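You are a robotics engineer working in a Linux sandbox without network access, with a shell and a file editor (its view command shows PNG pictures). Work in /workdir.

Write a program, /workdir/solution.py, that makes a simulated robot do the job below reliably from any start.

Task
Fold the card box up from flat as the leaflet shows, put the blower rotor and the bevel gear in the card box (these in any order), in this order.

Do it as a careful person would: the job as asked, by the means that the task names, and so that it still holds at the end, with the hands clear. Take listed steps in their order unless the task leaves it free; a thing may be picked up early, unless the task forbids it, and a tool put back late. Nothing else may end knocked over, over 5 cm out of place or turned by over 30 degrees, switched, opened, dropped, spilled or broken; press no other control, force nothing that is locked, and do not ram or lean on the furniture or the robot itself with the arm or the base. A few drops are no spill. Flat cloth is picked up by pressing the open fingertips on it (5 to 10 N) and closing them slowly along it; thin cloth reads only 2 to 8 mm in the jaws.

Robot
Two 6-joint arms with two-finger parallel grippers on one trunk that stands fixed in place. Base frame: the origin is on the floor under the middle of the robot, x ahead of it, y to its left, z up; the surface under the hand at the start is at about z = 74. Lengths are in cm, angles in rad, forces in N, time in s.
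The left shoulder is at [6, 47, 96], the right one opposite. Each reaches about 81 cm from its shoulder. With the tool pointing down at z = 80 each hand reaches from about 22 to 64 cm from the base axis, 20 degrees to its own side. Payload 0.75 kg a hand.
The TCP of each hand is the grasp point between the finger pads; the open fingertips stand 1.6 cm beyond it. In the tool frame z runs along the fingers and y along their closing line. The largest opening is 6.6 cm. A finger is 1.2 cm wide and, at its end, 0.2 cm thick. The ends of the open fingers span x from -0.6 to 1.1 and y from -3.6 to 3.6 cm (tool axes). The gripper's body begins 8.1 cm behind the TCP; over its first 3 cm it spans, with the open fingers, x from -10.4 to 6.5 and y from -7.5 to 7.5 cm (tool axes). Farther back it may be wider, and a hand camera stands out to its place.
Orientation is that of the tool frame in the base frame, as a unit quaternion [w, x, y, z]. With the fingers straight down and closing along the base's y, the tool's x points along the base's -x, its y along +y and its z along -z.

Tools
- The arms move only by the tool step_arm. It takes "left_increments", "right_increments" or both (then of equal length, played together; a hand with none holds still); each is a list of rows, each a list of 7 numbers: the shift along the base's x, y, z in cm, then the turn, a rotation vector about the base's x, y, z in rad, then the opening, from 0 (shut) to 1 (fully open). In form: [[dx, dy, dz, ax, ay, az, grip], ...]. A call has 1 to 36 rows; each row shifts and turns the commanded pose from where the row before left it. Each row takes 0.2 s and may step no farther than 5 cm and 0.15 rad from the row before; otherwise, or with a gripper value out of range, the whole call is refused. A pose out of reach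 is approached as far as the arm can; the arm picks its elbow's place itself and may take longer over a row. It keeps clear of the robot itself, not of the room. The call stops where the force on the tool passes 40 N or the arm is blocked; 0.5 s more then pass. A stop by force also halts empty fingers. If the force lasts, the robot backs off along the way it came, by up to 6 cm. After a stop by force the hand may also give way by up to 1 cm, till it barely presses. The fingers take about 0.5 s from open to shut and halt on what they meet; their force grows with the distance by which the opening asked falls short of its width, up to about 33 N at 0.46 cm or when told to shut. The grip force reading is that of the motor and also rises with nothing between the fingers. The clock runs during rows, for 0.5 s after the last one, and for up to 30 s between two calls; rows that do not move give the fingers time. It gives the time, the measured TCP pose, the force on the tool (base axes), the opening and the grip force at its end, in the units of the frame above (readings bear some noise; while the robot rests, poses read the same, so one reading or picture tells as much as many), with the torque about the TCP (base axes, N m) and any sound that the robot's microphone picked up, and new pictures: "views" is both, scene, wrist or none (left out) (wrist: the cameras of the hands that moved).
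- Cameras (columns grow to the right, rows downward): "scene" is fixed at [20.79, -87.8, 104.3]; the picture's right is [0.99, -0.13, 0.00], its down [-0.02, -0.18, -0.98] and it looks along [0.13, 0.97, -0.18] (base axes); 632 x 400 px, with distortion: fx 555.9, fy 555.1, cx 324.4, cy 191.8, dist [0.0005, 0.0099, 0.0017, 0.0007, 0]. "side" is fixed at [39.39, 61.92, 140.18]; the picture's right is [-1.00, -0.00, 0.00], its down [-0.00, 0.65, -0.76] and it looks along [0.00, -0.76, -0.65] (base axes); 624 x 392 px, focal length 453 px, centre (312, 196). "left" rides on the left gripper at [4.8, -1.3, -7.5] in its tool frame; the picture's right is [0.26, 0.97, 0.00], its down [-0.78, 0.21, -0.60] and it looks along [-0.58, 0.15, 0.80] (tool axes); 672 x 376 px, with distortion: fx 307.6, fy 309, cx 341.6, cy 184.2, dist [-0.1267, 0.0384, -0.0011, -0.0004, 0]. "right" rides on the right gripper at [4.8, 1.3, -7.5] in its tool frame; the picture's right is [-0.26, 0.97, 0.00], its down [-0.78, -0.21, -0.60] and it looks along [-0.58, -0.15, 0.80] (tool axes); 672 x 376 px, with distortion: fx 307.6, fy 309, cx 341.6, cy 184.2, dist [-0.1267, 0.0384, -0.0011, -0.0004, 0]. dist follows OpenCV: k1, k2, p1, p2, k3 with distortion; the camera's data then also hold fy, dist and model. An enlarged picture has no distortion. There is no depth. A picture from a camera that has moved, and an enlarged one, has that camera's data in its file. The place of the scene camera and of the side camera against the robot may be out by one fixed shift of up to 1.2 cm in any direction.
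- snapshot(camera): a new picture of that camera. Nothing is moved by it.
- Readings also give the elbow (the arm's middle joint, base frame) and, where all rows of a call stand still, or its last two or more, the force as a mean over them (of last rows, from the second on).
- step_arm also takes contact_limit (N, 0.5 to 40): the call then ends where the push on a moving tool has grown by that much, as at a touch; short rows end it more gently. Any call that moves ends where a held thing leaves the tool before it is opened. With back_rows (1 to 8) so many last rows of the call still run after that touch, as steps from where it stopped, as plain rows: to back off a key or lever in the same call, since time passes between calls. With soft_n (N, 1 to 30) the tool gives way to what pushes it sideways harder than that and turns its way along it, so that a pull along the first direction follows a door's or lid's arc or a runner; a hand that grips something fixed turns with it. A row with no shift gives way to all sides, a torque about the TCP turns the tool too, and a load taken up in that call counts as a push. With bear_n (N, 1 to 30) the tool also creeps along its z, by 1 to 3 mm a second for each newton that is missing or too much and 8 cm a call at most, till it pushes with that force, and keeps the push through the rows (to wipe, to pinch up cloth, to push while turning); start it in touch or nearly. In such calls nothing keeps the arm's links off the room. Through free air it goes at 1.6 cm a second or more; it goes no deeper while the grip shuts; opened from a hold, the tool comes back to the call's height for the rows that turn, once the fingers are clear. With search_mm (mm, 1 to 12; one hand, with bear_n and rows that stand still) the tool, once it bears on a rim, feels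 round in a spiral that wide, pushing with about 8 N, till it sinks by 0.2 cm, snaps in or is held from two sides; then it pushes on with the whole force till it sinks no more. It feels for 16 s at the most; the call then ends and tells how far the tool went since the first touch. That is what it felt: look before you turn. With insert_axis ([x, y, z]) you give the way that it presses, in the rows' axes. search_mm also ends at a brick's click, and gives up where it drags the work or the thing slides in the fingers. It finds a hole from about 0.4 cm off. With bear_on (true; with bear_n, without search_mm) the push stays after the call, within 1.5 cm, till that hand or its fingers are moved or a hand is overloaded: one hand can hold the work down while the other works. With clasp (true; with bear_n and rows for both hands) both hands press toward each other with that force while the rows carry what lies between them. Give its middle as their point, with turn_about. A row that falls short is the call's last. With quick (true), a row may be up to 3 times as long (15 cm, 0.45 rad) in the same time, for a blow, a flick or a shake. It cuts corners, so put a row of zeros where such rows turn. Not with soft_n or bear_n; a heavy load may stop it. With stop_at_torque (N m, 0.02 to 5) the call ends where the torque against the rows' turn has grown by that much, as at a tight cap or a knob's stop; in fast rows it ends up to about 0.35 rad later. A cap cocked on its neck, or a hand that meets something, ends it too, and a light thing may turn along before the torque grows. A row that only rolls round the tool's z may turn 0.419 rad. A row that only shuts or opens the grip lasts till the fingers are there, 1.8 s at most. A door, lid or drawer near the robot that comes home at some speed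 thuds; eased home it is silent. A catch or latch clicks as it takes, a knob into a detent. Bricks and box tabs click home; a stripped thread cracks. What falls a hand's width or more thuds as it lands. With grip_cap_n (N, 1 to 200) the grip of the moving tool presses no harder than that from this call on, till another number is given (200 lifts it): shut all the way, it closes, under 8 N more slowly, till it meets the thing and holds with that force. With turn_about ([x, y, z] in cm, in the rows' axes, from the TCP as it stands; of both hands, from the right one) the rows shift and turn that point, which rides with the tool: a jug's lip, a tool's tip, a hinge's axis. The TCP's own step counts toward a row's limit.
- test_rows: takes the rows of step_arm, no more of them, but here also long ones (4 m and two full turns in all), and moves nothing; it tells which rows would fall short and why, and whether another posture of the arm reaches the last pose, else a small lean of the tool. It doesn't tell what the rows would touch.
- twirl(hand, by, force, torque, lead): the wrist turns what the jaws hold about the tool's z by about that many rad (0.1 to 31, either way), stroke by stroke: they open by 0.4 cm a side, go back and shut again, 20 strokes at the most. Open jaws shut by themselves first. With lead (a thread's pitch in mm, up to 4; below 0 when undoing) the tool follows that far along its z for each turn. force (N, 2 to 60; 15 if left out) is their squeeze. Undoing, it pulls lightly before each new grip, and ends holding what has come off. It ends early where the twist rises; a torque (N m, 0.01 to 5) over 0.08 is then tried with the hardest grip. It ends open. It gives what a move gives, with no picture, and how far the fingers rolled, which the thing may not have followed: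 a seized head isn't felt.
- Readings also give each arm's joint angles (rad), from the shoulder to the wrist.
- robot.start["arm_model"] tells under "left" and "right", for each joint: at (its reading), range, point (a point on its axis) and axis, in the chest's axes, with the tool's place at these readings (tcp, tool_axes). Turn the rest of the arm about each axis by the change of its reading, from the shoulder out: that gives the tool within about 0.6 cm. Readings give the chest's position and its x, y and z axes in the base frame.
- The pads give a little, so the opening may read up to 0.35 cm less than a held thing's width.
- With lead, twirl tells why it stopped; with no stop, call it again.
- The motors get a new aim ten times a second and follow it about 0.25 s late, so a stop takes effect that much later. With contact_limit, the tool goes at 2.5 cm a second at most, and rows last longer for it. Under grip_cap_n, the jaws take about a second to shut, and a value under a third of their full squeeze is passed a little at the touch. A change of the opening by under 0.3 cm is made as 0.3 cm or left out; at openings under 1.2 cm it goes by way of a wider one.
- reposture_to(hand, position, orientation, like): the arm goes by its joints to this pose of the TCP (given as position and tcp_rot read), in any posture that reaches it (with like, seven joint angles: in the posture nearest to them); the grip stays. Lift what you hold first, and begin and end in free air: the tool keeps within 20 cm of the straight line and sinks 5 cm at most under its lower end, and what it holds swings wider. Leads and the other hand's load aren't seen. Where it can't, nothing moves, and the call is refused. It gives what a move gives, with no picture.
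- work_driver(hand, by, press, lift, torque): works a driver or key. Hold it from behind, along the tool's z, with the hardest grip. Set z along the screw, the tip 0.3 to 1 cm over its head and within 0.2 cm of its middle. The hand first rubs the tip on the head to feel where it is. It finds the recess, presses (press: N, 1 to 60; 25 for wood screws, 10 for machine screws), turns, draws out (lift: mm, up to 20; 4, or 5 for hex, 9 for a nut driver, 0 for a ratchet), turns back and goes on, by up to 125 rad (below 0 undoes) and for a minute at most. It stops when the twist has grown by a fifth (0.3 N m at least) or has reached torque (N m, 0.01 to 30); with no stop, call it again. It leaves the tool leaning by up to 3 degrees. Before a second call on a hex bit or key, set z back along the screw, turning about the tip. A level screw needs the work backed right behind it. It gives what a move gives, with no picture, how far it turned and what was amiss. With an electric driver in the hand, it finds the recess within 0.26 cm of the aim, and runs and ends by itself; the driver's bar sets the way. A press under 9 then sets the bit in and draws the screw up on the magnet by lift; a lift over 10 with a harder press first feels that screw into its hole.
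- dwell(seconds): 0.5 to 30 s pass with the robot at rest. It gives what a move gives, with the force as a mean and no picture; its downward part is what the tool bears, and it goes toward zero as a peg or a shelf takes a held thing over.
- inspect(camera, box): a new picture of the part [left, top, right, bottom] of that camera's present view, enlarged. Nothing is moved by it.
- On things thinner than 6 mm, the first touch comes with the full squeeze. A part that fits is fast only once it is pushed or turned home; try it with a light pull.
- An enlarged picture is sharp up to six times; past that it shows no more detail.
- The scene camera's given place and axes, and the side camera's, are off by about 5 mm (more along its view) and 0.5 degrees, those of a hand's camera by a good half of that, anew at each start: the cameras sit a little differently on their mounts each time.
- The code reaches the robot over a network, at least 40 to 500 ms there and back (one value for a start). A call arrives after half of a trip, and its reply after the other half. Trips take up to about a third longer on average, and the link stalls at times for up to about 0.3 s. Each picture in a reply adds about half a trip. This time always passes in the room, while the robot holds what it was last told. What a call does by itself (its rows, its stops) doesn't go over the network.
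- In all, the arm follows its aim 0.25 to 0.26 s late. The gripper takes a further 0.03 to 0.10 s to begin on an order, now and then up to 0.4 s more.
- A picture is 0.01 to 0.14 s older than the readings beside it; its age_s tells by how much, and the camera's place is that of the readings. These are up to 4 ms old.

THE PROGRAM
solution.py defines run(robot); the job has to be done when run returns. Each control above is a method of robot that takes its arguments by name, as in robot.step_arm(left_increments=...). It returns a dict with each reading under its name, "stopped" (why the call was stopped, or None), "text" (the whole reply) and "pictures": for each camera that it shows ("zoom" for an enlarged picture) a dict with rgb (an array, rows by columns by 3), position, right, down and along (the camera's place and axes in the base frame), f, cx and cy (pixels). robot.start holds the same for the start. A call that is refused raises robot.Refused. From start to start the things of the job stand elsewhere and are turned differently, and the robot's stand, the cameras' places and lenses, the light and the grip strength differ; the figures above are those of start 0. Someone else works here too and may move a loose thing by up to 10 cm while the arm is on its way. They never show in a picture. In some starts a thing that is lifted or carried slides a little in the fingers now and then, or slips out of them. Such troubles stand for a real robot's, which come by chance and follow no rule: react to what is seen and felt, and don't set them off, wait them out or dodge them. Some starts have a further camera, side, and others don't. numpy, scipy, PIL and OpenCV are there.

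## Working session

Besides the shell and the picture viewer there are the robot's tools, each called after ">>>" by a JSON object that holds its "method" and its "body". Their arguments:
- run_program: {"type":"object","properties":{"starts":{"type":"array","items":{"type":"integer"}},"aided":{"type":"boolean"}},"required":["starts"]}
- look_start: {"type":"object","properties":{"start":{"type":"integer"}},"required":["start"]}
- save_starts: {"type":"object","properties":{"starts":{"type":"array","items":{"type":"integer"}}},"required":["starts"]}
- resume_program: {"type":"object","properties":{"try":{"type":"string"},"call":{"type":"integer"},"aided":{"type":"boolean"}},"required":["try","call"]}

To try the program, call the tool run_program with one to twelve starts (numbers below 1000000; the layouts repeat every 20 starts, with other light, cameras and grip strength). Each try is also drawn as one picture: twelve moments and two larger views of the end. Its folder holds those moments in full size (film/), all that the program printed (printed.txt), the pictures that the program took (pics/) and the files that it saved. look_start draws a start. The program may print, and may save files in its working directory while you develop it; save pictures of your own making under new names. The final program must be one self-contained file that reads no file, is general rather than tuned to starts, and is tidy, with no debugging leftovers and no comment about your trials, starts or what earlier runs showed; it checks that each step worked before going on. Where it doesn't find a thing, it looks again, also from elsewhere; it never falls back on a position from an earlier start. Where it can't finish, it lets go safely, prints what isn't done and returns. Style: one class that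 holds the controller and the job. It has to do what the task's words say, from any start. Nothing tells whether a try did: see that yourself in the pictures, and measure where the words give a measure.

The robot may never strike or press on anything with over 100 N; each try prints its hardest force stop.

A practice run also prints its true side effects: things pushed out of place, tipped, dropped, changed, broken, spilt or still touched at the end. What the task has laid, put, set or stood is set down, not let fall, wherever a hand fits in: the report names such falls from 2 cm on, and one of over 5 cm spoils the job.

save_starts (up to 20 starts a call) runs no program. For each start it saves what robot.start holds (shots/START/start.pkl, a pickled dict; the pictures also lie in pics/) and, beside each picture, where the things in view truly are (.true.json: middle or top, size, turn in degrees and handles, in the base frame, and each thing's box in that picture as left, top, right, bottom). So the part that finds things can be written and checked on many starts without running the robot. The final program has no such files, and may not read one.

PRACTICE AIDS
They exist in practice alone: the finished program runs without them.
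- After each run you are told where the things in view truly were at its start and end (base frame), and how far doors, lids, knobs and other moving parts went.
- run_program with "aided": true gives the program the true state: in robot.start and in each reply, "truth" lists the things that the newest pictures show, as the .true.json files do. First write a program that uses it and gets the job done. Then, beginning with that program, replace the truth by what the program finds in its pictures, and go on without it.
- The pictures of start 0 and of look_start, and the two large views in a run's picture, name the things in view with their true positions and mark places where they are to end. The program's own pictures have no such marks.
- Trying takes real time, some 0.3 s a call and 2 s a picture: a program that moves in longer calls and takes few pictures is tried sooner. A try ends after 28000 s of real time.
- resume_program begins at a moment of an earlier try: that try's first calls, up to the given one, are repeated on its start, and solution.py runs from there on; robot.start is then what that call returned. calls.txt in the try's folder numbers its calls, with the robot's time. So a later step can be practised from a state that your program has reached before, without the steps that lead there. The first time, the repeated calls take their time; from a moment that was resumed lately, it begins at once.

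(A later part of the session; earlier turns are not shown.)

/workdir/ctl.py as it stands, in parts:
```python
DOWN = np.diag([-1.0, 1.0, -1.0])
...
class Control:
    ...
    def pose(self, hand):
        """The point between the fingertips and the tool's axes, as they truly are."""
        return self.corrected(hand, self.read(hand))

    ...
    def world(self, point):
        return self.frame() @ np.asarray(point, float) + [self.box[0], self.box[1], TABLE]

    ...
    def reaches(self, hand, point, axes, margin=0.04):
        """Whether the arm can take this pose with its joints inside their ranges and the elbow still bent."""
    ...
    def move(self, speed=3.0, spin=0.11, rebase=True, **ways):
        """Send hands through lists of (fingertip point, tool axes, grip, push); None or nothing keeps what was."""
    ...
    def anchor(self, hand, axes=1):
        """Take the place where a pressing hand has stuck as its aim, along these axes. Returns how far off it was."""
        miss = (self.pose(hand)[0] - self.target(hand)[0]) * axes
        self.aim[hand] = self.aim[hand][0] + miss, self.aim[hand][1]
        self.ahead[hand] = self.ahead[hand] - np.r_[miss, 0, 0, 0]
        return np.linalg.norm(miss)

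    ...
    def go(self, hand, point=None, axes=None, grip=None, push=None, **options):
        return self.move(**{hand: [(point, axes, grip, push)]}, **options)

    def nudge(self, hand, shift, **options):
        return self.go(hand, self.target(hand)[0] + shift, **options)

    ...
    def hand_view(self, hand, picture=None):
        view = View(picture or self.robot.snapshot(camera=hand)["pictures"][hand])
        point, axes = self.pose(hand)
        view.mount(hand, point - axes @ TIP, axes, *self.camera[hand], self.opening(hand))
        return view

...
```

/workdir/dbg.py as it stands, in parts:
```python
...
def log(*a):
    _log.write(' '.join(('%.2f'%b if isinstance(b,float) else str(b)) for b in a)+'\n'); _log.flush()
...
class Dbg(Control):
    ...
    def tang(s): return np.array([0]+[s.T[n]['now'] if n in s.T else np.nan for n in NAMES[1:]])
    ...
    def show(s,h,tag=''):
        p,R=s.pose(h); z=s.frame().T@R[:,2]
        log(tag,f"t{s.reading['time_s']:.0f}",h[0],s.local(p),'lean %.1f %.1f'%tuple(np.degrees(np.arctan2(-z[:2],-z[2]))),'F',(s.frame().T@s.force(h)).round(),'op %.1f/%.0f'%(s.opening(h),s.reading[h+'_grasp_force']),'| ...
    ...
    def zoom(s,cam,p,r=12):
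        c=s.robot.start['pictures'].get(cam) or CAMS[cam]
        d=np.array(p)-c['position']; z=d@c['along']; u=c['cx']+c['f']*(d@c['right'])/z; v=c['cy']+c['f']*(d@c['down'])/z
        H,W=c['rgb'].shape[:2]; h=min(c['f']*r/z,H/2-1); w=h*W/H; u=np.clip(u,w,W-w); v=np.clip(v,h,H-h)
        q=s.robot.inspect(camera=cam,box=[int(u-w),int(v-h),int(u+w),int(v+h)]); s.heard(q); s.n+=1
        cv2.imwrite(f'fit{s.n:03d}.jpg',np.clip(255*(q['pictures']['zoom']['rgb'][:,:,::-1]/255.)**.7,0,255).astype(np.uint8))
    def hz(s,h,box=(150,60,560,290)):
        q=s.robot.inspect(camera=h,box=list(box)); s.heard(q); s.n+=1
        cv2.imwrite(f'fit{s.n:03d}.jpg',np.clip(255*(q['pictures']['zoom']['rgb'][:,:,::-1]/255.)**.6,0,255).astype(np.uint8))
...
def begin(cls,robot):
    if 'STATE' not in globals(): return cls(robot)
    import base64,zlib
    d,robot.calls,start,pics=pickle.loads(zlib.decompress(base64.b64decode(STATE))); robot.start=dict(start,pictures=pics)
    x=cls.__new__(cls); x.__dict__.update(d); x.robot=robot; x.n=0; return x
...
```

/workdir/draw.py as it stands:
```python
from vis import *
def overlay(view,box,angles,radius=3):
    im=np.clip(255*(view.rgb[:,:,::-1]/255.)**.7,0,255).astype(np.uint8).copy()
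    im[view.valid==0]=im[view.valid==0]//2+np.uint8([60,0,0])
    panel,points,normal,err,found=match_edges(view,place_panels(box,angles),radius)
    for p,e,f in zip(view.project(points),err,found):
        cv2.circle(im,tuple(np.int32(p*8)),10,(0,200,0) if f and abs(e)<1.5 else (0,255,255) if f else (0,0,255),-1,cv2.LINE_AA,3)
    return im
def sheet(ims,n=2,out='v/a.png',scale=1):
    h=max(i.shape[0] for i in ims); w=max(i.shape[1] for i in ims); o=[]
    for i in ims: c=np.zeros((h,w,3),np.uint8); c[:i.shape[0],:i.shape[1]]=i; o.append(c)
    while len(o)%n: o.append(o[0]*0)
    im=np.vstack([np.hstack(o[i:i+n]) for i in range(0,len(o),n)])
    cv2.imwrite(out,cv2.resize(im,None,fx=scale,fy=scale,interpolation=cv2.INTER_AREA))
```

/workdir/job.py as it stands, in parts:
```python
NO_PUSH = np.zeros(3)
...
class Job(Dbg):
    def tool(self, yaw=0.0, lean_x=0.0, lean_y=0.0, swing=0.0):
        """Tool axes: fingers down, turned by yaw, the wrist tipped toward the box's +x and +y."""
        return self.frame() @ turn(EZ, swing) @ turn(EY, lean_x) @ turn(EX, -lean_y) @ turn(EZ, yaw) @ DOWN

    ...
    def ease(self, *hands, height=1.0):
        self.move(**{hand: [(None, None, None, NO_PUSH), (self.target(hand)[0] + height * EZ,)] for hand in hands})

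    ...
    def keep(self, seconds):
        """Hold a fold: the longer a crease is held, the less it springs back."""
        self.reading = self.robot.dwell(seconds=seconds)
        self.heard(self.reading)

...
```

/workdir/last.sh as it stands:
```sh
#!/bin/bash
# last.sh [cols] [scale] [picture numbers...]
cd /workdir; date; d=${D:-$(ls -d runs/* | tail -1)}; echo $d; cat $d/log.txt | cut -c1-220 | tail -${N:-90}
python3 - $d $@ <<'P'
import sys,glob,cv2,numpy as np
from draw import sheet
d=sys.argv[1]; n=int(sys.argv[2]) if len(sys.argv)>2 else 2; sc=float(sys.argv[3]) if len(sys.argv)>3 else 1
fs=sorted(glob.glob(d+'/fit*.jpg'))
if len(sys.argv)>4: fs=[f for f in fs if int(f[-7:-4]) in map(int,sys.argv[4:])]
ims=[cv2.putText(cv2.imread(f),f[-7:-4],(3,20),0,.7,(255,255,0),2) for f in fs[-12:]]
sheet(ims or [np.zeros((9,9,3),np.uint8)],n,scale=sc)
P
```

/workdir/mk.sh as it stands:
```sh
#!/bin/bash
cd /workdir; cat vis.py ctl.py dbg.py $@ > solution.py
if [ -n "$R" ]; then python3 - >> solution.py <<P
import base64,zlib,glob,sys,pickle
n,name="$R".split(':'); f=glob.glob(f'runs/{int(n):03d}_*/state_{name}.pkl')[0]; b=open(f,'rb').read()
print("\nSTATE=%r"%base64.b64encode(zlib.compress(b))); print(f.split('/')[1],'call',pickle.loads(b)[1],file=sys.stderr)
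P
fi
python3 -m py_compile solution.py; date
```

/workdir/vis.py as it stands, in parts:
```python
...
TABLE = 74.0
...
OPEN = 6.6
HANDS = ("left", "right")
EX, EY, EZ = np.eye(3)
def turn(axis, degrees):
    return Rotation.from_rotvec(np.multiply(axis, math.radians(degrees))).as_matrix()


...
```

>>> {"method": "resume_program", "body": {"try": "063_start10", "call": 235, "aided": true}}

```text
start 10: the program ran to its end; ended at 437 s after 12 calls; force stops 0; side effects: om box back is still touched; picture: runs/065_start10/film.png
truly, at the start (base frame, cm): card box middle [35.0, 14.2, 74.1], turned -90.0 degrees; blower rotor middle [31.6, -16.5, 75.7], turned -112.0 degrees; card box inside top [35.4, 14.2, 74.3], turned -90.0 degrees; bevel gear middle [39.0, -19.6, 75.6], turned -112.0 degrees; card box left back ear middle [44.8, 27.6, 74.1], turned to 0.0 degrees (shut 90.0, open 0.0); card box left outer wall middle [35.1, 28.2, 74.1], turned to 0.0 degrees (shut 90.0, open 0.0); card box left wall top middle [35.1, 31.7, 74.1], turned to 0.0 degrees (shut 90.0, open 0.0); card box back wall middle [44.9, 14.2, 74.1], turned to 0.0 degrees (shut 90.0, open 0.0); card box left inner wall middle [35.1, 35.1, 74.1], turned to 0.0 degrees (shut 90.0, open 0.0); card box right inner wall middle [35.0, -6.7, 74.1], turned to 0.0 degrees (shut 90.0, open 0.0); order tray middle [35.3, -18.0, 74.6], turned -112.0 degrees; card box right wall top middle [35.0, -3.3, 74.1], turned to 0.0 degrees (shut 90.0, open 0.0); card box right outer wall middle [35.0, 0.2, 74.1], turned to 0.0 degrees (shut 90.0, open 0.0); card box left front ear middle [25.4, 27.7, 74.1], turned to 0.0 degrees (shut 90.0, open 0.0); card box right front ear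 middle [25.3, 0.7, 74.1], turned to 0.0 degrees (shut 90.0, open 0.0); card box right back ear middle [44.7, 0.7, 74.1], turned to 0.0 degrees (shut 90.0, open 0.0)
truly, at the end (base frame, cm): card box middle [32.3, 10.4, 74.2], turned -87.0 degrees; blower rotor middle [31.6, -16.5, 75.7], turned -112.0 degrees; card box inside top [32.7, 10.4, 74.3], turned -87.0 degrees; bevel gear middle [39.0, -19.6, 75.6], turned -112.0 degrees; card box back wall middle [39.0, 10.7, 77.3], turned to 87.8 degrees (shut 90.0, open 0.0); card box right wall top middle [32.8, -0.2, 80.5], turned to 81.6 degrees (shut 90.0, open 0.0); card box left back ear middle [35.5, 21.3, 77.3], turned to 84.0 degrees (shut 90.0, open 0.0); card box right inner wall middle [32.8, 0.2, 77.4], turned to 97.7 degrees (shut 90.0, open 0.0); card box right outer wall middle [32.8, -0.5, 77.3], turned to 89.6 degrees (shut 90.0, open 0.0); card box right front ear middle [29.0, -0.3, 77.3], turned to 89.6 degrees (shut 90.0, open 0.0); card box right back ear middle [36.6, 0.0, 77.3], turned to 89.6 degrees (shut 90.0, open 0.0); card box left front ear middle [27.9, 21.0, 77.3], turned to 83.2 degrees (shut 90.0, open 0.0); card box left outer wall middle [31.6, 24.3, 74.2], turned to 0.2 degrees (shut 90.0, open 0.0); card box front wall middle [25.5, 10.0, 77.3], turned to 86.7 degrees (shut 90.0, open 0.0); card box left wall top middle [31.4, 27.8, 74.2], turned to 0.0 degrees (shut 90.0, open 0.0); card box left inner wall middle [31.2, 31.2, 74.2], turned to -0.0 degrees (shut 90.0, open 0.0)
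truly, parts that move: card box left back ear turns from 90 (shut) to 0 (open) degrees: 0 at the start, 0 to 84.1 on the way, 84 at the end; card box left outer wall turns from 90 (shut) to 0 (open) degrees: 0 at the start, 0 to 0.2 on the way, 0.2 at the end; card box left wall top turns from 90 (shut) to 0 (open) degrees: 0 at the start, 0 to 0 on the way, 0 at the end; card box back wall turns from 90 (shut) to 0 (open) degrees: 0 at the start, 0 to 87.8 on the way, 87.8 at the end; card box left inner wall turns from 90 (shut) to 0 (open) degrees: 0 at the start, 0 to 0 on the way, -0 at the end; card box right inner wall turns from 90 (shut) to 0 (open) degrees: 0 at the start, 0 to 109.3 on the way, 97.7 at the end; card box right wall top turns from 90 (shut) to 0 (open) degrees: 0 at the start, 0 to 98.4 on the way, 81.6 at the end; card box right outer wall turns from 90 (shut) to 0 (open) degrees: 0 at the start, 0 to 89.9 on the way, 89.6 at the end
```

```bash
cd /workdir && ./last.sh 3 0.7
```

```text
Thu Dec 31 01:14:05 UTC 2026
runs/065_start10
start t421 r [ -0.04 -10.76   2.62] lean -0.0 -1.5 F [2. 7. 4.] op 2.6/2 | F87 B88 rf90 lf83 rb90 lb84 Ro89 Rt98 Ri63 box[32.   9.9  4. ] t0
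low t424 r [  0.06 -10.49   1.37] lean -0.2 -2.0 F [-3. -4.  3.] op 3.6/1 | F87 B88 rf90 lf83 rb90 lb84 Ro89 Rt98 Ri59 box[32.   9.9  4. ] t0
shut t425 r [  0.23 -10.66   1.31] lean -0.3 -1.8 F [-1. -6.  8.] op 0.8/33 | F87 B87 rf90 lf83 rb90 lb84 Ro90 Rt71 Ri109 box[32.3 10.4  3. ] t0
    [ 89.9  70.8 109.3]
down t426 r [  0.23 -10.66   1.3 ] lean -0.2 -2.1 F [ 2.  0. 18.] op 0.8/33 | F87 B88 rf90 lf83 rb90 lb84 Ro90 Rt71 Ri109 box[32.3 10.4  3. ] t0
    [ 89.9  70.8 109.3]
cap20 t428 r [  0.23 -10.67   1.3 ] lean -0.2 -2.0 F [-2. -5. 16.] op 0.8/20 | F87 B88 rf90 lf83 rb90 lb84 Ro90 Rt71 Ri109 box[32.3 10.4  3. ] t0
    [ 89.9  71.3 108.8]
cap12 t429 r [  0.22 -10.65   1.25] lean -0.3 -2.1 F [ 0. -1. 15.] op 0.9/14 | F87 B88 rf90 lf83 rb90 lb84 Ro90 Rt78 Ri102 box[32.3 10.4  3. ] t0
    [ 89.7  77.8 102.5]
  # ['heard: click, click']
cap6 t430 r [  0.18 -10.65   0.86] lean -0.3 -2.2 F [ 2.  1. 10.] op 0.9/6 | F87 B88 rf90 lf83 rb90 lb84 Ro90 Rt81 Ri99 box[32.3 10.4  3. ] t0
    [89.7 81.4 98.9]
cap3 t432 r [  0.08 -10.69   0.6 ] lean 0.0 -2.1 F [2. 3. 7.] op 0.9/4 | F87 B88 rf90 lf83 rb90 lb84 Ro90 Rt81 Ri99 box[32.3 10.4  3. ] t0
    [89.7 81.4 98.9]
down t433 r [ -0.13 -10.85   0.02] lean 0.3 -1.7 F [ 6.  7. 11.] op 1.0/2 | F87 B88 rf90 lf83 rb90 lb84 Ro90 Rt82 Ri99 box[32.2 10.2  3. ] t0
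    [89.7 81.6 98.8]
off t436 r [-0.14 -9.02  9.77] lean -0.2 -2.7 F [-0. -0. -3.] op 6.6/0 | F87 B88 rf90 lf83 rb90 lb84 Ro90 Rt82 Ri98 box[32.3 10.4  3. ] t0
    [89.6 81.6 97.7]
```

```bash
cd /workdir && cat > e34.py <<'E'
def run_(robot):
    x=begin(Job,robot); h='right'; end=-1
    ax=x.tool(0,0,-3)
    def sh(t): x.show(h,t); log('   ',x.tang()[7:10])
    x.go(h,x.world([0,10.2*end,1.4]),ax,3.6/OPEN,NO_PUSH); x.keep(0.5); x.show(h,'low')
    x.move(rebase=False,**{h:[(None,None,0),(),(),()]}); sh('shut')
    x.anchor(h)
    x.move(rebase=False,grip_cap_n=12,**{h:[(),(None,None,None,-10*EZ)]}); sh('down')
    for k in range(4):
        x.nudge(h,-0.25*EZ,rebase=False); sh('down')
    x.move(**{h: [(None, None, 0.7,NO_PUSH), (), (x.world([0, 9.5 * end, 10]),), (None, None, 0)]},grip_cap_n=200); sh('off')
    x.zoom('side', x.world([0, 10 * end, 4]), 12)
    ax=x.tool(-90,0,-3)
    x.go(h,x.world([0,10.1*end,8]),ax); x.go(h,x.world([0,10.1*end,6.6]),ax); sh('top')
    for f in (5,10,15):
        x.go(h,push=-f*EZ,rebase=False); sh('press')
    x.zoom('side', x.world([0, 10 * end, 4]), 12)
    x.ease(h,height=4); sh('off')
    x.go(h,x.world([0,4*end,12]),x.tool(0,0,-3),1)
    x.hz(h,(0,0,672,376))
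    x.go(h,x.world([0,4*end,12]),x.tool(90,0,-3),1)
    x.hz(h,(0,0,672,376))
E
R=63:roll-1 ./mk.sh job.py e34.py
```

```text
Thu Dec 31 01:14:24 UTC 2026063_start10 call 235
```

>>> {"method": "resume_program", "body": {"try": "063_start10", "call": 235, "aided": true}}

```text
start 10: the program ran to its end; ended at 453 s after 21 calls; force stops 0; side effects: om box back is still touched; picture: runs/066_start10/film.png
truly, at the start (base frame, cm): card box middle [35.0, 14.2, 74.1], turned -90.0 degrees; blower rotor middle [31.6, -16.5, 75.7], turned -112.0 degrees; card box inside top [35.4, 14.2, 74.3], turned -90.0 degrees; bevel gear middle [39.0, -19.6, 75.6], turned -112.0 degrees; card box left back ear middle [44.8, 27.6, 74.1], turned to 0.0 degrees (shut 90.0, open 0.0); card box left outer wall middle [35.1, 28.2, 74.1], turned to 0.0 degrees (shut 90.0, open 0.0); card box left wall top middle [35.1, 31.7, 74.1], turned to 0.0 degrees (shut 90.0, open 0.0); card box back wall middle [44.9, 14.2, 74.1], turned to 0.0 degrees (shut 90.0, open 0.0); card box left inner wall middle [35.1, 35.1, 74.1], turned to 0.0 degrees (shut 90.0, open 0.0); card box right inner wall middle [35.0, -6.7, 74.1], turned to 0.0 degrees (shut 90.0, open 0.0); order tray middle [35.3, -18.0, 74.6], turned -112.0 degrees; card box right wall top middle [35.0, -3.3, 74.1], turned to 0.0 degrees (shut 90.0, open 0.0); card box right outer wall middle [35.0, 0.2, 74.1], turned to 0.0 degrees (shut 90.0, open 0.0); card box left front ear middle [25.4, 27.7, 74.1], turned to 0.0 degrees (shut 90.0, open 0.0); card box right front ear middle [25.3, 0.7, 74.1], turned to 0.0 degrees (shut 90.0, open 0.0); card box right back ear middle [44.7, 0.7, 74.1], turned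 to 0.0 degrees (shut 90.0, open 0.0)
truly, at the end (base frame, cm): card box middle [32.3, 10.4, 74.2], turned -87.0 degrees; blower rotor middle [31.6, -16.5, 75.7], turned -112.0 degrees; card box inside top [32.7, 10.4, 74.3], turned -87.0 degrees; bevel gear middle [39.0, -19.6, 75.6], turned -112.0 degrees; card box back wall middle [39.1, 10.7, 77.3], turned to 87.8 degrees (shut 90.0, open 0.0); card box left back ear middle [35.6, 21.4, 77.3], turned to 84.0 degrees (shut 90.0, open 0.0); card box right wall top middle [32.8, -0.1, 80.5], turned to 83.9 degrees (shut 90.0, open 0.0); card box right inner wall middle [32.8, 0.3, 77.4], turned to 95.4 degrees (shut 90.0, open 0.0); card box right outer wall middle [32.9, -0.5, 77.3], turned to 89.6 degrees (shut 90.0, open 0.0); card box right front ear middle [29.0, -0.3, 77.3], turned to 89.6 degrees (shut 90.0, open 0.0); card box front wall middle [25.5, 10.0, 77.3], turned to 86.7 degrees (shut 90.0, open 0.0); card box left front ear middle [27.9, 21.0, 77.3], turned to 83.2 degrees (shut 90.0, open 0.0); card box left outer wall middle [31.6, 24.4, 74.2], turned to 0.2 degrees (shut 90.0, open 0.0); card box left wall top middle [31.5, 27.8, 74.2], turned to -0.0 degrees (shut 90.0, open 0.0); card box left inner wall middle [31.3, 31.3, 74.2], turned to -0.0 degrees (shut 90.0, open 0.0); order tray middle [35.3, -18.0, 74.6], turned -112.0 degrees
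truly, parts that move: card box left back ear turns from 90 (shut) to 0 (open) degrees: 0 at the start, 0 to 84.1 on the way, 84 at the end; card box left outer wall turns from 90 (shut) to 0 (open) degrees: 0 at the start, 0 to 0.3 on the way, 0.2 at the end; card box left wall top turns from 90 (shut) to 0 (open) degrees: 0 at the start, 0 to 0 on the way, -0 at the end; card box back wall turns from 90 (shut) to 0 (open) degrees: 0 at the start, 0 to 87.8 on the way, 87.8 at the end; card box left inner wall turns from 90 (shut) to 0 (open) degrees: 0 at the start, 0 to 0 on the way, -0 at the end; card box right inner wall turns from 90 (shut) to 0 (open) degrees: 0 at the start, 0 to 109.3 on the way, 95.4 at the end; card box right wall top turns from 90 (shut) to 0 (open) degrees: 0 at the start, 0 to 98.4 on the way, 83.9 at the end; card box right outer wall turns from 90 (shut) to 0 (open) degrees: 0 at the start, 0 to 90 on the way, 89.6 at the end
```

```bash
cd /workdir && ./last.sh 2 1
```

```text
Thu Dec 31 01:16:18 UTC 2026
runs/066_start10
low t424 r [  0.03 -10.56   1.55] lean -0.2 -1.9 F [-4. -5.  3.] op 3.6/0 | F87 B88 rf90 lf83 rb90 lb84 Ro89 Rt98 Ri59 box[32.   9.9  4. ] t0
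shut t425 r [  0.16 -10.66   1.5 ] lean -0.2 -1.8 F [ 0. -1. 11.] op 0.8/34 | F87 B87 rf90 lf83 rb90 lb84 Ro90 Rt71 Ri109 box[32.3 10.4  3. ] t0
    [ 89.9  70.8 109.3]
  # ['heard: click, click']
down t427 r [  0.17 -10.68   1.4 ] lean -0.2 -2.0 F [ 0. -1. 17.] op 0.9/13 | F87 B88 rf90 lf83 rb90 lb84 Ro90 Rt80 Ri100 box[32.3 10.4  3. ] t0
    [89.7 80.5 99.8]
down t428 r [  0.17 -10.68   1.39] lean -0.2 -2.1 F [ 0. -1. 18.] op 0.9/13 | F87 B88 rf90 lf83 rb90 lb84 Ro90 Rt80 Ri100 box[32.3 10.4  3. ] t0
    [89.8 80.5 99.8]
down t429 r [  0.18 -10.67   1.35] lean -0.2 -2.1 F [-1. -2. 18.] op 0.9/14 | F87 B88 rf90 lf83 rb90 lb84 Ro90 Rt80 Ri100 box[32.3 10.4  3. ] t0
    [90.  80.5 99.8]
down t430 r [  0.21 -10.67   0.88] lean -0.2 -2.0 F [-2. -6. 18.] op 0.9/13 | F87 B88 rf90 lf83 rb90 lb84 Ro90 Rt81 Ri100 box[32.3 10.4  3. ] t0
    [89.7 80.6 99.8]
down t431 r [  0.2  -10.68   0.67] lean -0.2 -2.0 F [-1. -5. 18.] op 0.9/13 | F87 B88 rf90 lf83 rb90 lb84 Ro90 Rt81 Ri100 box[32.3 10.4  3. ] t0
    [89.7 80.6 99.8]
off t434 r [-0.   -9.06  9.76] lean -0.3 -2.8 F [ 0. -0. -2.] op 0.0/24 | F87 B88 rf90 lf83 rb90 lb84 Ro90 Rt81 Ri99 box[32.3 10.5  3. ] t0
    [89.6 80.7 98.6]
top t440 r [  0.03 -10.2    7.01] lean -0.4 -3.0 F [1. 0. 2.] op 0.0/25 | F87 B88 rf90 lf83 rb90 lb84 Ro90 Rt81 Ri99 box[32.3 10.4  3. ] t0
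    [89.6 80.7 98.6]
press t441 r [ -0.04 -10.43   6.48] lean -0.2 -2.4 F [1. 3. 8.] op 0.0/24 | F87 B88 rf90 lf83 rb90 lb84 Ro90 Rt81 Ri99 box[32.3 10.4  3. ] t0
    [89.6 80.7 98.6]
press t442 r [ -0.04 -10.42   6.46] lean -0.2 -2.6 F [ 3.  6. 12.] op 0.0/25 | F87 B88 rf90 lf83 rb90 lb84 Ro90 Rt83 Ri96 box[32.3 10.4  3. ] t0
    [89.6 82.8 96.5]
press t443 r [ -0.04 -10.44   6.44] lean -0.1 -2.5 F [ 2.  4. 14.] op 0.0/24 | F87 B88 rf90 lf83 rb90 lb84 Ro90 Rt84 Ri96 box[32.3 10.4  3. ] t0
    [89.5 83.5 95.8]
off t445 r [  0.1  -10.16  10.55] lean -0.3 -2.8 F [ 0.  1. -3.] op 0.0/24 | F87 B88 rf90 lf83 rb90 lb84 Ro90 Rt84 Ri95 box[32.3 10.4  3. ] t0
    [89.6 83.9 95.4]
```

View /workdir/v/a.png

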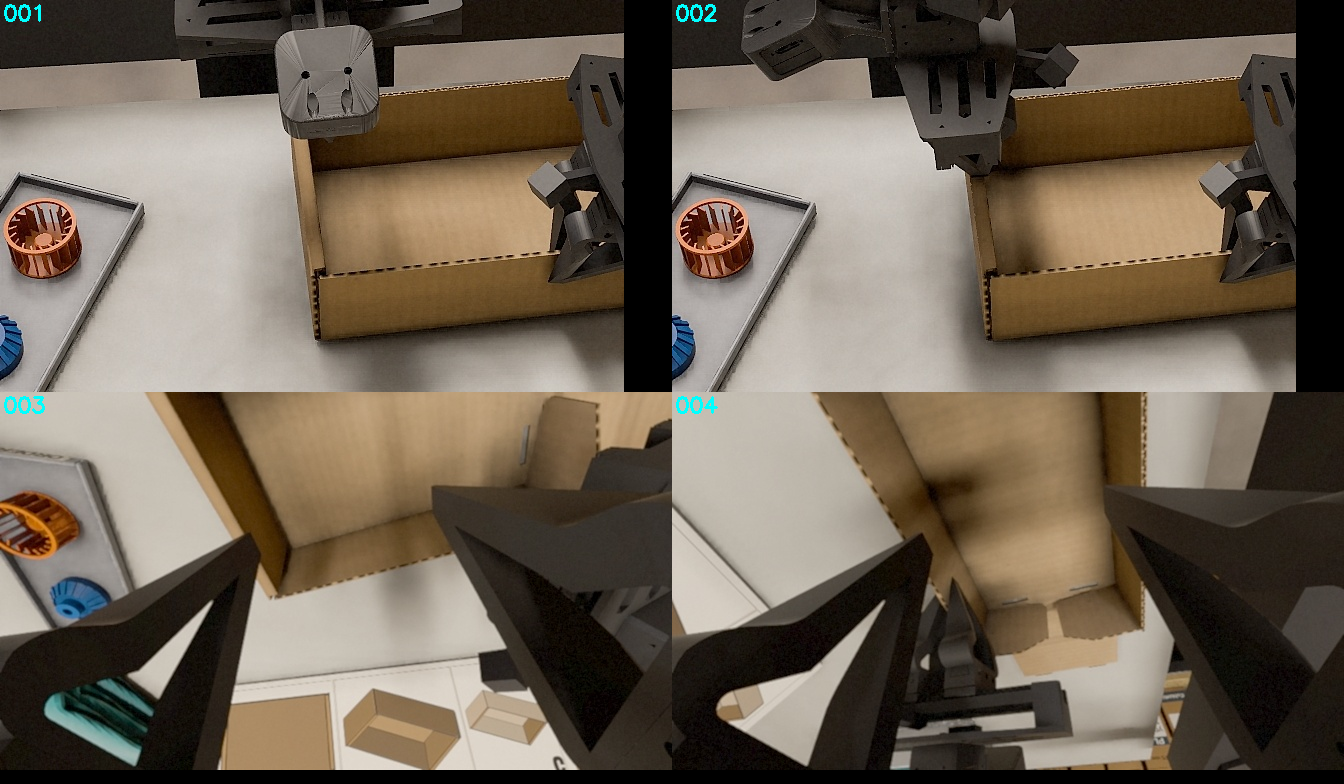

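```bash
cd /workdir && cat > e35.py <<'E'
def run_(robot):
    x=begin(Job,robot); x.box=np.zeros(3)
    ax=turn(EY,15)@DOWN
    goal={'left':np.array([29,17,TABLE+24.]),'right':np.array([29,-19,TABLE+24.])}
    log([x.reaches(h,goal[h],ax) for h in HANDS],[x.pose(h)[0] for h in HANDS])
    x.move(views='both',**{h:[(goal[h],ax,1)] for h in HANDS})
    log(x.reading['text']); log(list(x.reading['pictures']))
    out={'truth':x.T,'start_truth':robot.start.get('truth')}
    for h in HANDS:
        v=x.hand_view(h,x.reading['pictures'][h]); out[h]=dict(K=v.K,eye=v.eye,axes=v.axes,pivot=v.pivot,rgb=v.rgb.astype(np.uint8),valid=v.valid)
    out['scene']=x.reading['pictures']['scene']
    pickle.dump(out,open('survey.pkl','wb'))
E
./mk.sh job.py e35.py
```

```text
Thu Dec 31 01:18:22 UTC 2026
```

>>> {"method": "run_program", "body": {"starts": [0,1,2,3,4,5,6,7,8,9,10,11], "aided": true}}

```text
start 0: the program ran to its end; ended at 2 s after 1 calls; force stops 0; side effects: none; picture: runs/067_start0/film.png
truly, at the start (base frame, cm): card box middle [35.4, 0.5, 74.1], turned -54.0 degrees; blower rotor middle [32.0, -25.2, 75.7], turned -102.0 degrees; card box inside top [35.7, 0.7, 74.3], turned -54.0 degrees; bevel gear middle [39.9, -26.9, 75.6], turned -102.0 degrees; order tray middle [35.9, -26.0, 74.6], turned -102.0 degrees; folded teal t-shirt middle [57.2, -40.0, 79.2], turned -90.0 degrees; folded teal t-shirt middle [58.3, -40.1, 77.1], turned -89.0 degrees; folded teal t-shirt middle [57.4, -39.8, 75.0], turned -91.0 degrees; card box right front ear middle [35.5, -16.1, 74.1], turned to 0.0 degrees (shut 90.0, open 0.0); card box right inner wall middle [47.7, -16.4, 74.1], turned to 0.0 degrees (shut 90.0, open 0.0); card box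 left outer wall middle [27.1, 11.8, 74.1], turned to 0.0 degrees (shut 90.0, open 0.0); card box right wall top middle [45.7, -13.6, 74.1], turned to 0.0 degrees (shut 90.0, open 0.0); card box left front ear middle [19.6, 5.7, 74.1], turned to 0.0 degrees (shut 90.0, open 0.0); card box front wall middle [27.5, -5.3, 74.1], turned to 0.0 degrees (shut 90.0, open 0.0); card box left wall top middle [25.0, 14.6, 74.1], turned to 0.0 degrees (shut 90.0, open 0.0); card box right outer wall middle [43.7, -10.8, 74.1], turned to 0.0 degrees (shut 90.0, open 0.0)
truly, at the end (base frame, cm): card box middle [35.4, 0.5, 74.1], turned -54.0 degrees; blower rotor middle [32.0, -25.2, 75.7], turned -102.0 degrees; card box inside top [35.7, 0.7, 74.3], turned -54.0 degrees; bevel gear middle [39.9, -26.9, 75.6], turned -102.0 degrees; card box right front ear middle [35.5, -16.1, 74.1], turned to 0.0 degrees (shut 90.0, open 0.0); card box left back ear middle [35.2, 17.1, 74.1], turned to 0.0 degrees (shut 90.0, open 0.0); card box left wall top middle [25.0, 14.6, 74.1], turned to 0.0 degrees (shut 90.0, open 0.0); card box left outer wall middle [27.1, 11.8, 74.1], turned to 0.0 degrees (shut 90.0, open 0.0); card box left inner wall middle [23.0, 17.4, 74.1], turned to 0.0 degrees (shut 90.0, open 0.0); order tray middle [35.9, -26.0, 74.6], turned -102.0 degrees; card box front wall middle [27.5, -5.3, 74.1], turned to 0.0 degrees (shut 90.0, open 0.0); card box left front ear middle [19.6, 5.7, 74.1], turned to 0.0 degrees (shut 90.0, open 0.0); card box right outer wall middle [43.7, -10.8, 74.1], turned to 0.0 degrees (shut 90.0, open 0.0); card box right wall top middle [45.7, -13.6, 74.1], turned to 0.0 degrees (shut 90.0, open 0.0); card box back wall middle [43.3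, 6.3, 74.1], turned to 0.0 degrees (shut 90.0, open 0.0); card box right inner wall middle [47.7, -16.4, 74.1], turned to 0.0 degrees (shut 90.0, open 0.0)
truly, parts that move: card box right front ear turns from 90 (shut) to 0 (open) degrees: 0 at the start, 0 to 0 on the way, 0 at the end; card box right inner wall turns from 90 (shut) to 0 (open) degrees: 0 at the start, 0 to 0 on the way, 0 at the end; card box left outer wall turns from 90 (shut) to 0 (open) degrees: 0 at the start, 0 to 0 on the way, 0 at the end; card box right wall top turns from 90 (shut) to 0 (open) degrees: 0 at the start, 0 to 0 on the way, 0 at the end; card box left front ear turns from 90 (shut) to 0 (open) degrees: 0 at the start, 0 to 0 on the way, 0 at the end; card box front wall turns from 90 (shut) to 0 (open) degrees: 0 at the start, 0 to 0 on the way, 0 at the end; card box left wall top turns from 90 (shut) to 0 (open) degrees: 0 at the start, 0 to 0 on the way, 0 at the end; card box right outer wall turns from 90 (shut) to 0 (open) degrees: 0 at the start, 0 to 0 on the way, 0 at the end

start 1: the program ran to its end; ended at 2 s after 1 calls; force stops 0; side effects: none; picture: runs/067_start1/film.png
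truly, at the start (base frame, cm): card box middle [38.7, 23.0, 74.1], turned -101.0 degrees; blower rotor middle [25.9, -7.7, 75.7], turned -149.0 degrees; card box inside top [39.1, 22.9, 74.3], turned -101.0 degrees; bevel gear middle [30.0, -14.5, 75.6], turned -149.0 degrees; card box right inner wall middle [34.8, 2.4, 74.1], turned to 0.0 degrees (shut 90.0, open 0.0); order tray middle [28.0, -11.1, 74.6], turned -149.0 degrees; card box right wall top middle [35.4, 5.8, 74.1], turned to 0.0 degrees (shut 90.0, open 0.0); card box right outer wall middle [36.1, 9.2, 74.1], turned to 0.0 degrees (shut 90.0, open 0.0); card box right back ear middle [45.7, 7.9, 74.1], turned to 0.0 degrees (shut 90.0, open 0.0); card box left outer wall middle [41.4, 36.7, 74.1], turned to 0.0 degrees (shut 90.0, open 0.0); card box left wall top middle [42.1, 40.1, 74.1], turned to 0.0 degrees (shut 90.0, open 0.0); card box right front ear middle [26.7, 11.6, 74.1], turned to 0.0 degrees (shut 90.0, open 0.0); card box left front ear middle [31.8, 38.0, 74.1], turned to 0.0 degrees (shut 90.0, open 0.0); card box left inner wall middle [42.7, 43.5, 74.1], turned to 0.0 degrees (shut 90.0, open 0.0); card box left back ear middle [50.8, 34.4, 74.1], turned to 0.0 degrees (shut 90.0, open 0.0); card box front wall middle [29.1, 24.8, 74.1], turned to 0.0 degrees (shut 90.0, open 0.0)
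truly, at the end (base frame, cm): card box middle [38.7, 23.0, 74.1], turned -101.0 degrees; blower rotor middle [25.9, -7.7, 75.7], turned -149.0 degrees; card box inside top [39.1, 22.9, 74.3], turned -101.0 degrees; bevel gear middle [30.0, -14.5, 75.6], turned -149.0 degrees; order tray middle [28.0, -11.1, 74.6], turned -149.0 degrees; card box right front ear middle [26.7, 11.6, 74.1], turned to 0.0 degrees (shut 90.0, open 0.0); card box front wall middle [29.1, 24.8, 74.1], turned to 0.0 degrees (shut 90.0, open 0.0); card box right outer wall middle [36.1, 9.2, 74.1], turned to 0.0 degrees (shut 90.0, open 0.0); card box right wall top middle [35.4, 5.8, 74.1], turned to 0.0 degrees (shut 90.0, open 0.0); card box right inner wall middle [34.8, 2.4, 74.1], turned to 0.0 degrees (shut 90.0, open 0.0); folded teal t-shirt middle [52.2, -25.0, 79.2], turned -90.0 degrees; card box right back ear middle [45.7, 7.9, 74.1], turned to 0.0 degrees (shut 90.0, open 0.0); card box back wall middle [48.4, 21.1, 74.1], turned to 0.0 degrees (shut 90.0, open 0.0); folded teal t-shirt middle [53.3, -25.1, 77.1], turned -89.0 degrees; card box left front ear middle [31.8, 38.0, 74.1], turned to 0.0 degrees (shut 90.0, open 0.0); folded teal t-shirt middle [52.5, -24.8, 75.0], turned -91.0 degrees
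truly, parts that move: card box right inner wall turns from 90 (shut) to 0 (open) degrees: 0 at the start, 0 to 0 on the way, 0 at the end; card box right wall top turns from 90 (shut) to 0 (open) degrees: 0 at the start, 0 to 0 on the way, 0 at the end; card box right outer wall turns from 90 (shut) to 0 (open) degrees: 0 at the start, 0 to 0 on the way, 0 at the end; card box right back ear turns from 90 (shut) to 0 (open) degrees: 0 at the start, 0 to 0 on the way, 0 at the end; card box left outer wall turns from 90 (shut) to 0 (open) degrees: 0 at the start, 0 to 0 on the way, 0 at the end; card box left wall top turns from 90 (shut) to 0 (open) degrees: 0 at the start, 0 to 0 on the way, 0 at the end; card box right front ear turns from 90 (shut) to 0 (open) degrees: 0 at the start, 0 to 0 on the way, 0 at the end; card box left front ear turns from 90 (shut) to 0 (open) degrees: 0 at the start, 0 to 0 on the way, 0 at the end

start 2: the program ran to its end; ended at 2 s after 1 calls; force stops 0; side effects: none; picture: runs/067_start2/film.png
truly, at the start (base frame, cm): card box middle [41.0, 17.5, 74.1], turned -110.0 degrees; blower rotor middle [34.1, -12.5, 75.7], turned -86.0 degrees; card box inside top [41.3, 17.3, 74.3], turned -110.0 degrees; bevel gear middle [42.1, -11.8, 75.6], turned -86.0 degrees; card box front wall middle [31.7, 20.8, 74.1], turned to 0.0 degrees (shut 90.0, open 0.0); card box right inner wall middle [33.8, -2.2, 74.1], turned to 0.0 degrees (shut 90.0, open 0.0); card box left front ear middle [36.5, 33.4, 74.1], turned to 0.0 degrees (shut 90.0, open 0.0); card box right wall top middle [35.0, 1.0, 74.1], turned to 0.0 degrees (shut 90.0, open 0.0); card box left outer wall middle [45.8, 30.6, 74.1], turned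 to 0.0 degrees (shut 90.0, open 0.0); order tray middle [38.1, -12.2, 74.6], turned -86.0 degrees; card box back wall middle [50.2, 14.1, 74.1], turned to 0.0 degrees (shut 90.0, open 0.0); card box right front ear middle [27.3, 8.1, 74.1], turned to 0.0 degrees (shut 90.0, open 0.0); card box right outer wall middle [36.2, 4.3, 74.1], turned to 0.0 degrees (shut 90.0, open 0.0); card box left wall top middle [46.9, 33.9, 74.1], turned to 0.0 degrees (shut 90.0, open 0.0); card box left back ear middle [54.7, 26.8, 74.1], turned to 0.0 degrees (shut 90.0, open 0.0); card box left inner wall middle [48.1, 37.1, 74.1], turned to 0.0 degrees (shut 90.0, open 0.0)
truly, at the end (base frame, cm): card box middle [41.0, 17.5, 74.1], turned -110.0 degrees; blower rotor middle [34.1, -12.5, 75.7], turned -86.0 degrees; card box inside top [41.3, 17.3, 74.3], turned -110.0 degrees; bevel gear middle [42.1, -11.8, 75.6], turned -86.0 degrees; card box front wall middle [31.7, 20.8, 74.1], turned to 0.0 degrees (shut 90.0, open 0.0); card box right front ear middle [27.3, 8.1, 74.1], turned to 0.0 degrees (shut 90.0, open 0.0); order tray middle [38.1, -12.2, 74.6], turned -86.0 degrees; card box right outer wall middle [36.2, 4.3, 74.1], turned to 0.0 degrees (shut 90.0, open 0.0); card box right wall top middle [35.0, 1.0, 74.1], turned to 0.0 degrees (shut 90.0, open 0.0); card box right inner wall middle [33.8, -2.2, 74.1], turned to 0.0 degrees (shut 90.0, open 0.0); card box left front ear middle [36.5, 33.4, 74.1], turned to 0.0 degrees (shut 90.0, open 0.0); card box back wall middle [50.2, 14.1, 74.1], turned to 0.0 degrees (shut 90.0, open 0.0); card box left outer wall middle [45.8, 30.6, 74.1], turned to 0.0 degrees (shut 90.0, open 0.0); card box right back ear middle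 [45.4, 1.5, 74.1], turned to 0.0 degrees (shut 90.0, open 0.0); card box left wall top middle [46.9, 33.9, 74.1], turned to 0.0 degrees (shut 90.0, open 0.0); card box left back ear middle [54.7, 26.8, 74.1], turned to 0.0 degrees (shut 90.0, open 0.0)
truly, parts that move: card box front wall turns from 90 (shut) to 0 (open) degrees: 0 at the start, 0 to 0 on the way, 0 at the end; card box right inner wall turns from 90 (shut) to 0 (open) degrees: 0 at the start, 0 to 0 on the way, 0 at the end; card box left front ear turns from 90 (shut) to 0 (open) degrees: 0 at the start, 0 to 0 on the way, 0 at the end; card box right wall top turns from 90 (shut) to 0 (open) degrees: 0 at the start, 0 to 0 on the way, 0 at the end; card box left outer wall turns from 90 (shut) to 0 (open) degrees: 0 at the start, 0 to 0 on the way, 0 at the end; card box back wall turns from 90 (shut) to 0 (open) degrees: 0 at the start, 0 to 0 on the way, 0 at the end; card box right front ear turns from 90 (shut) to 0 (open) degrees: 0 at the start, 0 to 0 on the way, 0 at the end; card box right outer wall turns from 90 (shut) to 0 (open) degrees: 0 at the start, 0 to 0 on the way, 0 at the end

start 3: the program ran to its end; ended at 3 s after 1 calls; force stops 0; side effects: none; picture: runs/067_start3/film.png
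truly, at the start (base frame, cm): card box middle [26.0, 19.8, 74.1], turned -66.0 degrees; blower rotor middle [25.2, -20.2, 75.7], turned -3.0 degrees; card box inside top [26.4, 19.9, 74.3], turned -66.0 degrees; bevel gear middle [25.6, -12.2, 75.6], turned -3.0 degrees; card box back wall middle [35.0, 23.8, 74.1], turned to 0.0 degrees (shut 90.0, open 0.0); card box left back ear middle [29.3, 36.0, 74.1], turned to 0.0 degrees (shut 90.0, open 0.0); card box left outer wall middle [20.3, 32.5, 74.1], turned to 0.0 degrees (shut 90.0, open 0.0); card box left wall top middle [18.9, 35.7, 74.1], turned to 0.0 degrees (shut 90.0, open 0.0); order tray middle [25.4, -16.2, 74.6], turned -3.0 degrees; card box right back ear middle [40.4, 11.4, 74.1], turned to 0.0 degrees (shut 90.0, open 0.0); card box right inner wall middle [34.6, 0.7, 74.1], turned to 0.0 degrees (shut 90.0, open 0.0); card box left inner wall middle [17.4, 38.8, 74.1], turned to 0.0 degrees (shut 90.0, open 0.0); card box right wall top middle [33.2, 3.8, 74.1], turned to 0.0 degrees (shut 90.0, open 0.0); box leaflet middle [63.5, 19.4, 87.3], turned -107.0 degrees; card box right outer wall middle [31.7, 7.0, 74.1], turned to 0.0 degrees (shut 90.0, open 0.0); card box right front ear middle [22.7, 3.5, 74.1], turned to 0.0 degrees (shut 90.0, open 0.0)
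truly, at the end (base frame, cm): card box middle [26.0, 19.8, 74.1], turned -66.0 degrees; blower rotor middle [25.2, -20.2, 75.7], turned -3.0 degrees; card box inside top [26.4, 19.9, 74.3], turned -66.0 degrees; bevel gear middle [25.6, -12.2, 75.6], turned -3.0 degrees; order tray middle [25.4, -16.2, 74.6], turned -3.0 degrees; card box back wall middle [35.0, 23.8, 74.1], turned to 0.0 degrees (shut 90.0, open 0.0); card box right outer wall middle [31.7, 7.0, 74.1], turned to 0.0 degrees (shut 90.0, open 0.0); card box right back ear middle [40.4, 11.4, 74.1], turned to 0.0 degrees (shut 90.0, open 0.0); card box front wall middle [17.0, 15.7, 74.1], turned to 0.0 degrees (shut 90.0, open 0.0); card box right wall top middle [33.2, 3.8, 74.1], turned to 0.0 degrees (shut 90.0, open 0.0); card box right front ear middle [22.7, 3.5, 74.1], turned to 0.0 degrees (shut 90.0, open 0.0); card box right inner wall middle [34.6, 0.7, 74.1], turned to 0.0 degrees (shut 90.0, open 0.0); card box left outer wall middle [20.3, 32.5, 74.1], turned to 0.0 degrees (shut 90.0, open 0.0); card box left back ear middle [29.3, 36.0, 74.1], turned to 0.0 degrees (shut 90.0, open 0.0); folded teal t-shirt middle [52.2, -30.0, 79.2], turned -90.0 degrees; card box left wall top middle [18.9, 35.7, 74.1], turned to 0.0 degrees (shut 90.0, open 0.0)
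truly, parts that move: card box back wall turns from 90 (shut) to 0 (open) degrees: 0 at the start, 0 to 0 on the way, 0 at the end; card box left back ear turns from 90 (shut) to 0 (open) degrees: 0 at the start, 0 to 0 on the way, 0 at the end; card box left outer wall turns from 90 (shut) to 0 (open) degrees: 0 at the start, 0 to 0 on the way, 0 at the end; card box left wall top turns from 90 (shut) to 0 (open) degrees: 0 at the start, 0 to 0 on the way, 0 at the end; card box right back ear turns from 90 (shut) to 0 (open) degrees: 0 at the start, 0 to 0 on the way, 0 at the end; card box right inner wall turns from 90 (shut) to 0 (open) degrees: 0 at the start, 0 to 0 on the way, 0 at the end; card box left inner wall turns from 90 (shut) to 0 (open) degrees: 0 at the start, 0 to 0 on the way, 0 at the end; card box right wall top turns from 90 (shut) to 0 (open) degrees: 0 at the start, 0 to 0 on the way, 0 at the end

start 4: the program ran to its end; ended at 3 s after 1 calls; force stops 0; side effects: none; picture: runs/067_start4/film.png
truly, at the start (base frame, cm): card box middle [30.8, 16.9, 74.1], turned -103.0 degrees; blower rotor middle [26.4, -15.2, 75.7], turned -105.0 degrees; card box inside top [31.1, 16.8, 74.3], turned -103.0 degrees; bevel gear middle [34.2, -17.4, 75.6], turned -105.0 degrees; box leaflet middle [61.3, 18.8, 87.3], turned -105.0 degrees; card box left back ear middle [43.3, 27.8, 74.1], turned to 0.0 degrees (shut 90.0, open 0.0); card box back wall middle [40.3, 14.6, 74.1], turned to 0.0 degrees (shut 90.0, open 0.0); card box left outer wall middle [34.0, 30.5, 74.1], turned to 0.0 degrees (shut 90.0, open 0.0); card box left wall top middle [34.8, 33.9, 74.1], turned to 0.0 degrees (shut 90.0, open 0.0);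 card box left inner wall middle [35.5, 37.3, 74.1], turned to 0.0 degrees (shut 90.0, open 0.0); card box left front ear middle [24.4, 32.2, 74.1], turned to 0.0 degrees (shut 90.0, open 0.0); card box right inner wall middle [26.0, -3.5, 74.1], turned to 0.0 degrees (shut 90.0, open 0.0); card box front wall middle [21.2, 19.1, 74.1], turned to 0.0 degrees (shut 90.0, open 0.0); card box right back ear middle [37.1, 1.5, 74.1], turned to 0.0 degrees (shut 90.0, open 0.0); card box right wall top middle [26.8, -0.1, 74.1], turned to 0.0 degrees (shut 90.0, open 0.0); card box right outer wall middle [27.6, 3.3, 74.1], turned to 0.0 degrees (shut 90.0, open 0.0)
truly, at the end (base frame, cm): card box middle [30.8, 16.9, 74.1], turned -103.0 degrees; blower rotor middle [26.4, -15.2, 75.7], turned -105.0 degrees; card box inside top [31.1, 16.8, 74.3], turned -103.0 degrees; bevel gear middle [34.2, -17.4, 75.6], turned -105.0 degrees; order tray middle [30.3, -16.3, 74.6], turned -105.0 degrees; card box front wall middle [21.2, 19.1, 74.1], turned to 0.0 degrees (shut 90.0, open 0.0); card box back wall middle [40.3, 14.6, 74.1], turned to 0.0 degrees (shut 90.0, open 0.0); card box left outer wall middle [34.0, 30.5, 74.1], turned to 0.0 degrees (shut 90.0, open 0.0); card box right outer wall middle [27.6, 3.3, 74.1], turned to 0.0 degrees (shut 90.0, open 0.0); card box left front ear middle [24.4, 32.2, 74.1], turned to 0.0 degrees (shut 90.0, open 0.0); card box right inner wall middle [26.0, -3.5, 74.1], turned to 0.0 degrees (shut 90.0, open 0.0); card box right front ear middle [18.3, 6.0, 74.1], turned to 0.0 degrees (shut 90.0, open 0.0); card box left back ear middle [43.3, 27.8, 74.1], turned to 0.0 degrees (shut 90.0, open 0.0); card box right back ear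 middle [37.1, 1.5, 74.1], turned to 0.0 degrees (shut 90.0, open 0.0); card box left wall top middle [34.8, 33.9, 74.1], turned to 0.0 degrees (shut 90.0, open 0.0); card box right wall top middle [26.8, -0.1, 74.1], turned to 0.0 degrees (shut 90.0, open 0.0)
truly, parts that move: card box left back ear turns from 90 (shut) to 0 (open) degrees: 0 at the start, 0 to 0 on the way, 0 at the end; card box back wall turns from 90 (shut) to 0 (open) degrees: 0 at the start, 0 to 0 on the way, 0 at the end; card box left outer wall turns from 90 (shut) to 0 (open) degrees: 0 at the start, 0 to 0 on the way, 0 at the end; card box left wall top turns from 90 (shut) to 0 (open) degrees: 0 at the start, 0 to 0 on the way, 0 at the end; card box left inner wall turns from 90 (shut) to 0 (open) degrees: 0 at the start, 0 to 0 on the way, 0 at the end; card box left front ear turns from 90 (shut) to 0 (open) degrees: 0 at the start, 0 to 0 on the way, 0 at the end; card box right inner wall turns from 90 (shut) to 0 (open) degrees: 0 at the start, 0 to 0 on the way, 0 at the end; card box front wall turns from 90 (shut) to 0 (open) degrees: 0 at the start, 0 to 0 on the way, 0 at the end

start 5: the program ran to its end; ended at 2 s after 1 calls; force stops 0; side effects: none; picture: runs/067_start5/film.png
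truly, at the start (base frame, cm): card box middle [42.6, 13.8, 74.1], turned -64.0 degrees; blower rotor middle [39.5, -24.9, 75.7], turned -79.0 degrees; card box inside top [43.0, 14.0, 74.3], turned -64.0 degrees; bevel gear middle [47.4, -23.4, 75.6], turned -79.0 degrees; order tray middle [43.5, -24.1, 74.6], turned -79.0 degrees; card box front wall middle [33.8, 9.4, 74.1], turned to 0.0 degrees (shut 90.0, open 0.0); card box left front ear middle [28.0, 21.6, 74.1], turned to 0.0 degrees (shut 90.0, open 0.0); card box left outer wall middle [36.4, 26.3, 74.1], turned to 0.0 degrees (shut 90.0, open 0.0); card box left wall top middle [34.9, 29.5, 74.1], turned to 0.0 degrees (shut 90.0, open 0.0); card box right front ear middle [39.9, -2.6, 74.1], turned to 0.0 degrees (shut 90.0, open 0.0); card box back wall middle [51.4, 18.1, 74.1], turned to 0.0 degrees (shut 90.0, open 0.0); card box left inner wall middle [33.4, 32.6, 74.1], turned to 0.0 degrees (shut 90.0, open 0.0); card box right outer wall middle [48.8, 1.2, 74.1], turned to 0.0 degrees (shut 90.0, open 0.0); card box right inner wall middle [51.8, -5.0, 74.1], turned to 0.0 degrees (shut 90.0, open 0.0); card box left back ear middle [45.3, 30.1, 74.1], turned to 0.0 degrees (shut 90.0, open 0.0); card box right wall top middle [50.3, -1.9, 74.1], turned to 0.0 degrees (shut 90.0, open 0.0)
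truly, at the end (base frame, cm): card box middle [42.6, 13.8, 74.1], turned -64.0 degrees; blower rotor middle [39.5, -24.9, 75.7], turned -79.0 degrees; card box inside top [43.0, 14.0, 74.3], turned -64.0 degrees; bevel gear middle [47.4, -23.4, 75.6], turned -79.0 degrees; card box left front ear middle [28.0, 21.6, 74.1], turned to 0.0 degrees (shut 90.0, open 0.0); card box front wall middle [33.8, 9.4, 74.1], turned to 0.0 degrees (shut 90.0, open 0.0); card box left outer wall middle [36.4, 26.3, 74.1], turned to 0.0 degrees (shut 90.0, open 0.0); order tray middle [43.5, -24.1, 74.6], turned -79.0 degrees; card box left wall top middle [34.9, 29.5, 74.1], turned to 0.0 degrees (shut 90.0, open 0.0); card box left inner wall middle [33.4, 32.6, 74.1], turned to 0.0 degrees (shut 90.0, open 0.0); card box right front ear middle [39.9, -2.6, 74.1], turned to 0.0 degrees (shut 90.0, open 0.0); card box left back ear middle [45.3, 30.1, 74.1], turned to 0.0 degrees (shut 90.0, open 0.0); card box back wall middle [51.4, 18.1, 74.1], turned to 0.0 degrees (shut 90.0, open 0.0); card box right outer wall middle [48.8, 1.2, 74.1], turned to 0.0 degrees (shut 90.0, open 0.0); card box right inner wall middle [51.8, -5.0, 74.1], turned to 0.0 degrees (shut 90.0, open 0.0); card box right wall top middle [50.3, -1.9, 74.1], turned to 0.0 degrees (shut 90.0, open 0.0)
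truly, parts that move: card box front wall turns from 90 (shut) to 0 (open) degrees: 0 at the start, 0 to 0 on the way, 0 at the end; card box left front ear turns from 90 (shut) to 0 (open) degrees: 0 at the start, 0 to 0 on the way, 0 at the end; card box left outer wall turns from 90 (shut) to 0 (open) degrees: 0 at the start, 0 to 0 on the way, 0 at the end; card box left wall top turns from 90 (shut) to 0 (open) degrees: 0 at the start, 0 to 0 on the way, 0 at the end; card box right front ear turns from 90 (shut) to 0 (open) degrees: 0 at the start, 0 to 0 on the way, 0 at the end; card box back wall turns from 90 (shut) to 0 (open) degrees: 0 at the start, 0 to 0 on the way, 0 at the end; card box left inner wall turns from 90 (shut) to 0 (open) degrees: 0 at the start, 0 to 0 on the way, 0 at the end; card box right outer wall turns from 90 (shut) to 0 (open) degrees: 0 at the start, 0 to 0 on the way, 0 at the end

start 6: the program ran to its end; ended at 2 s after 1 calls; force stops 0; side effects: none; picture: runs/067_start6/film.png
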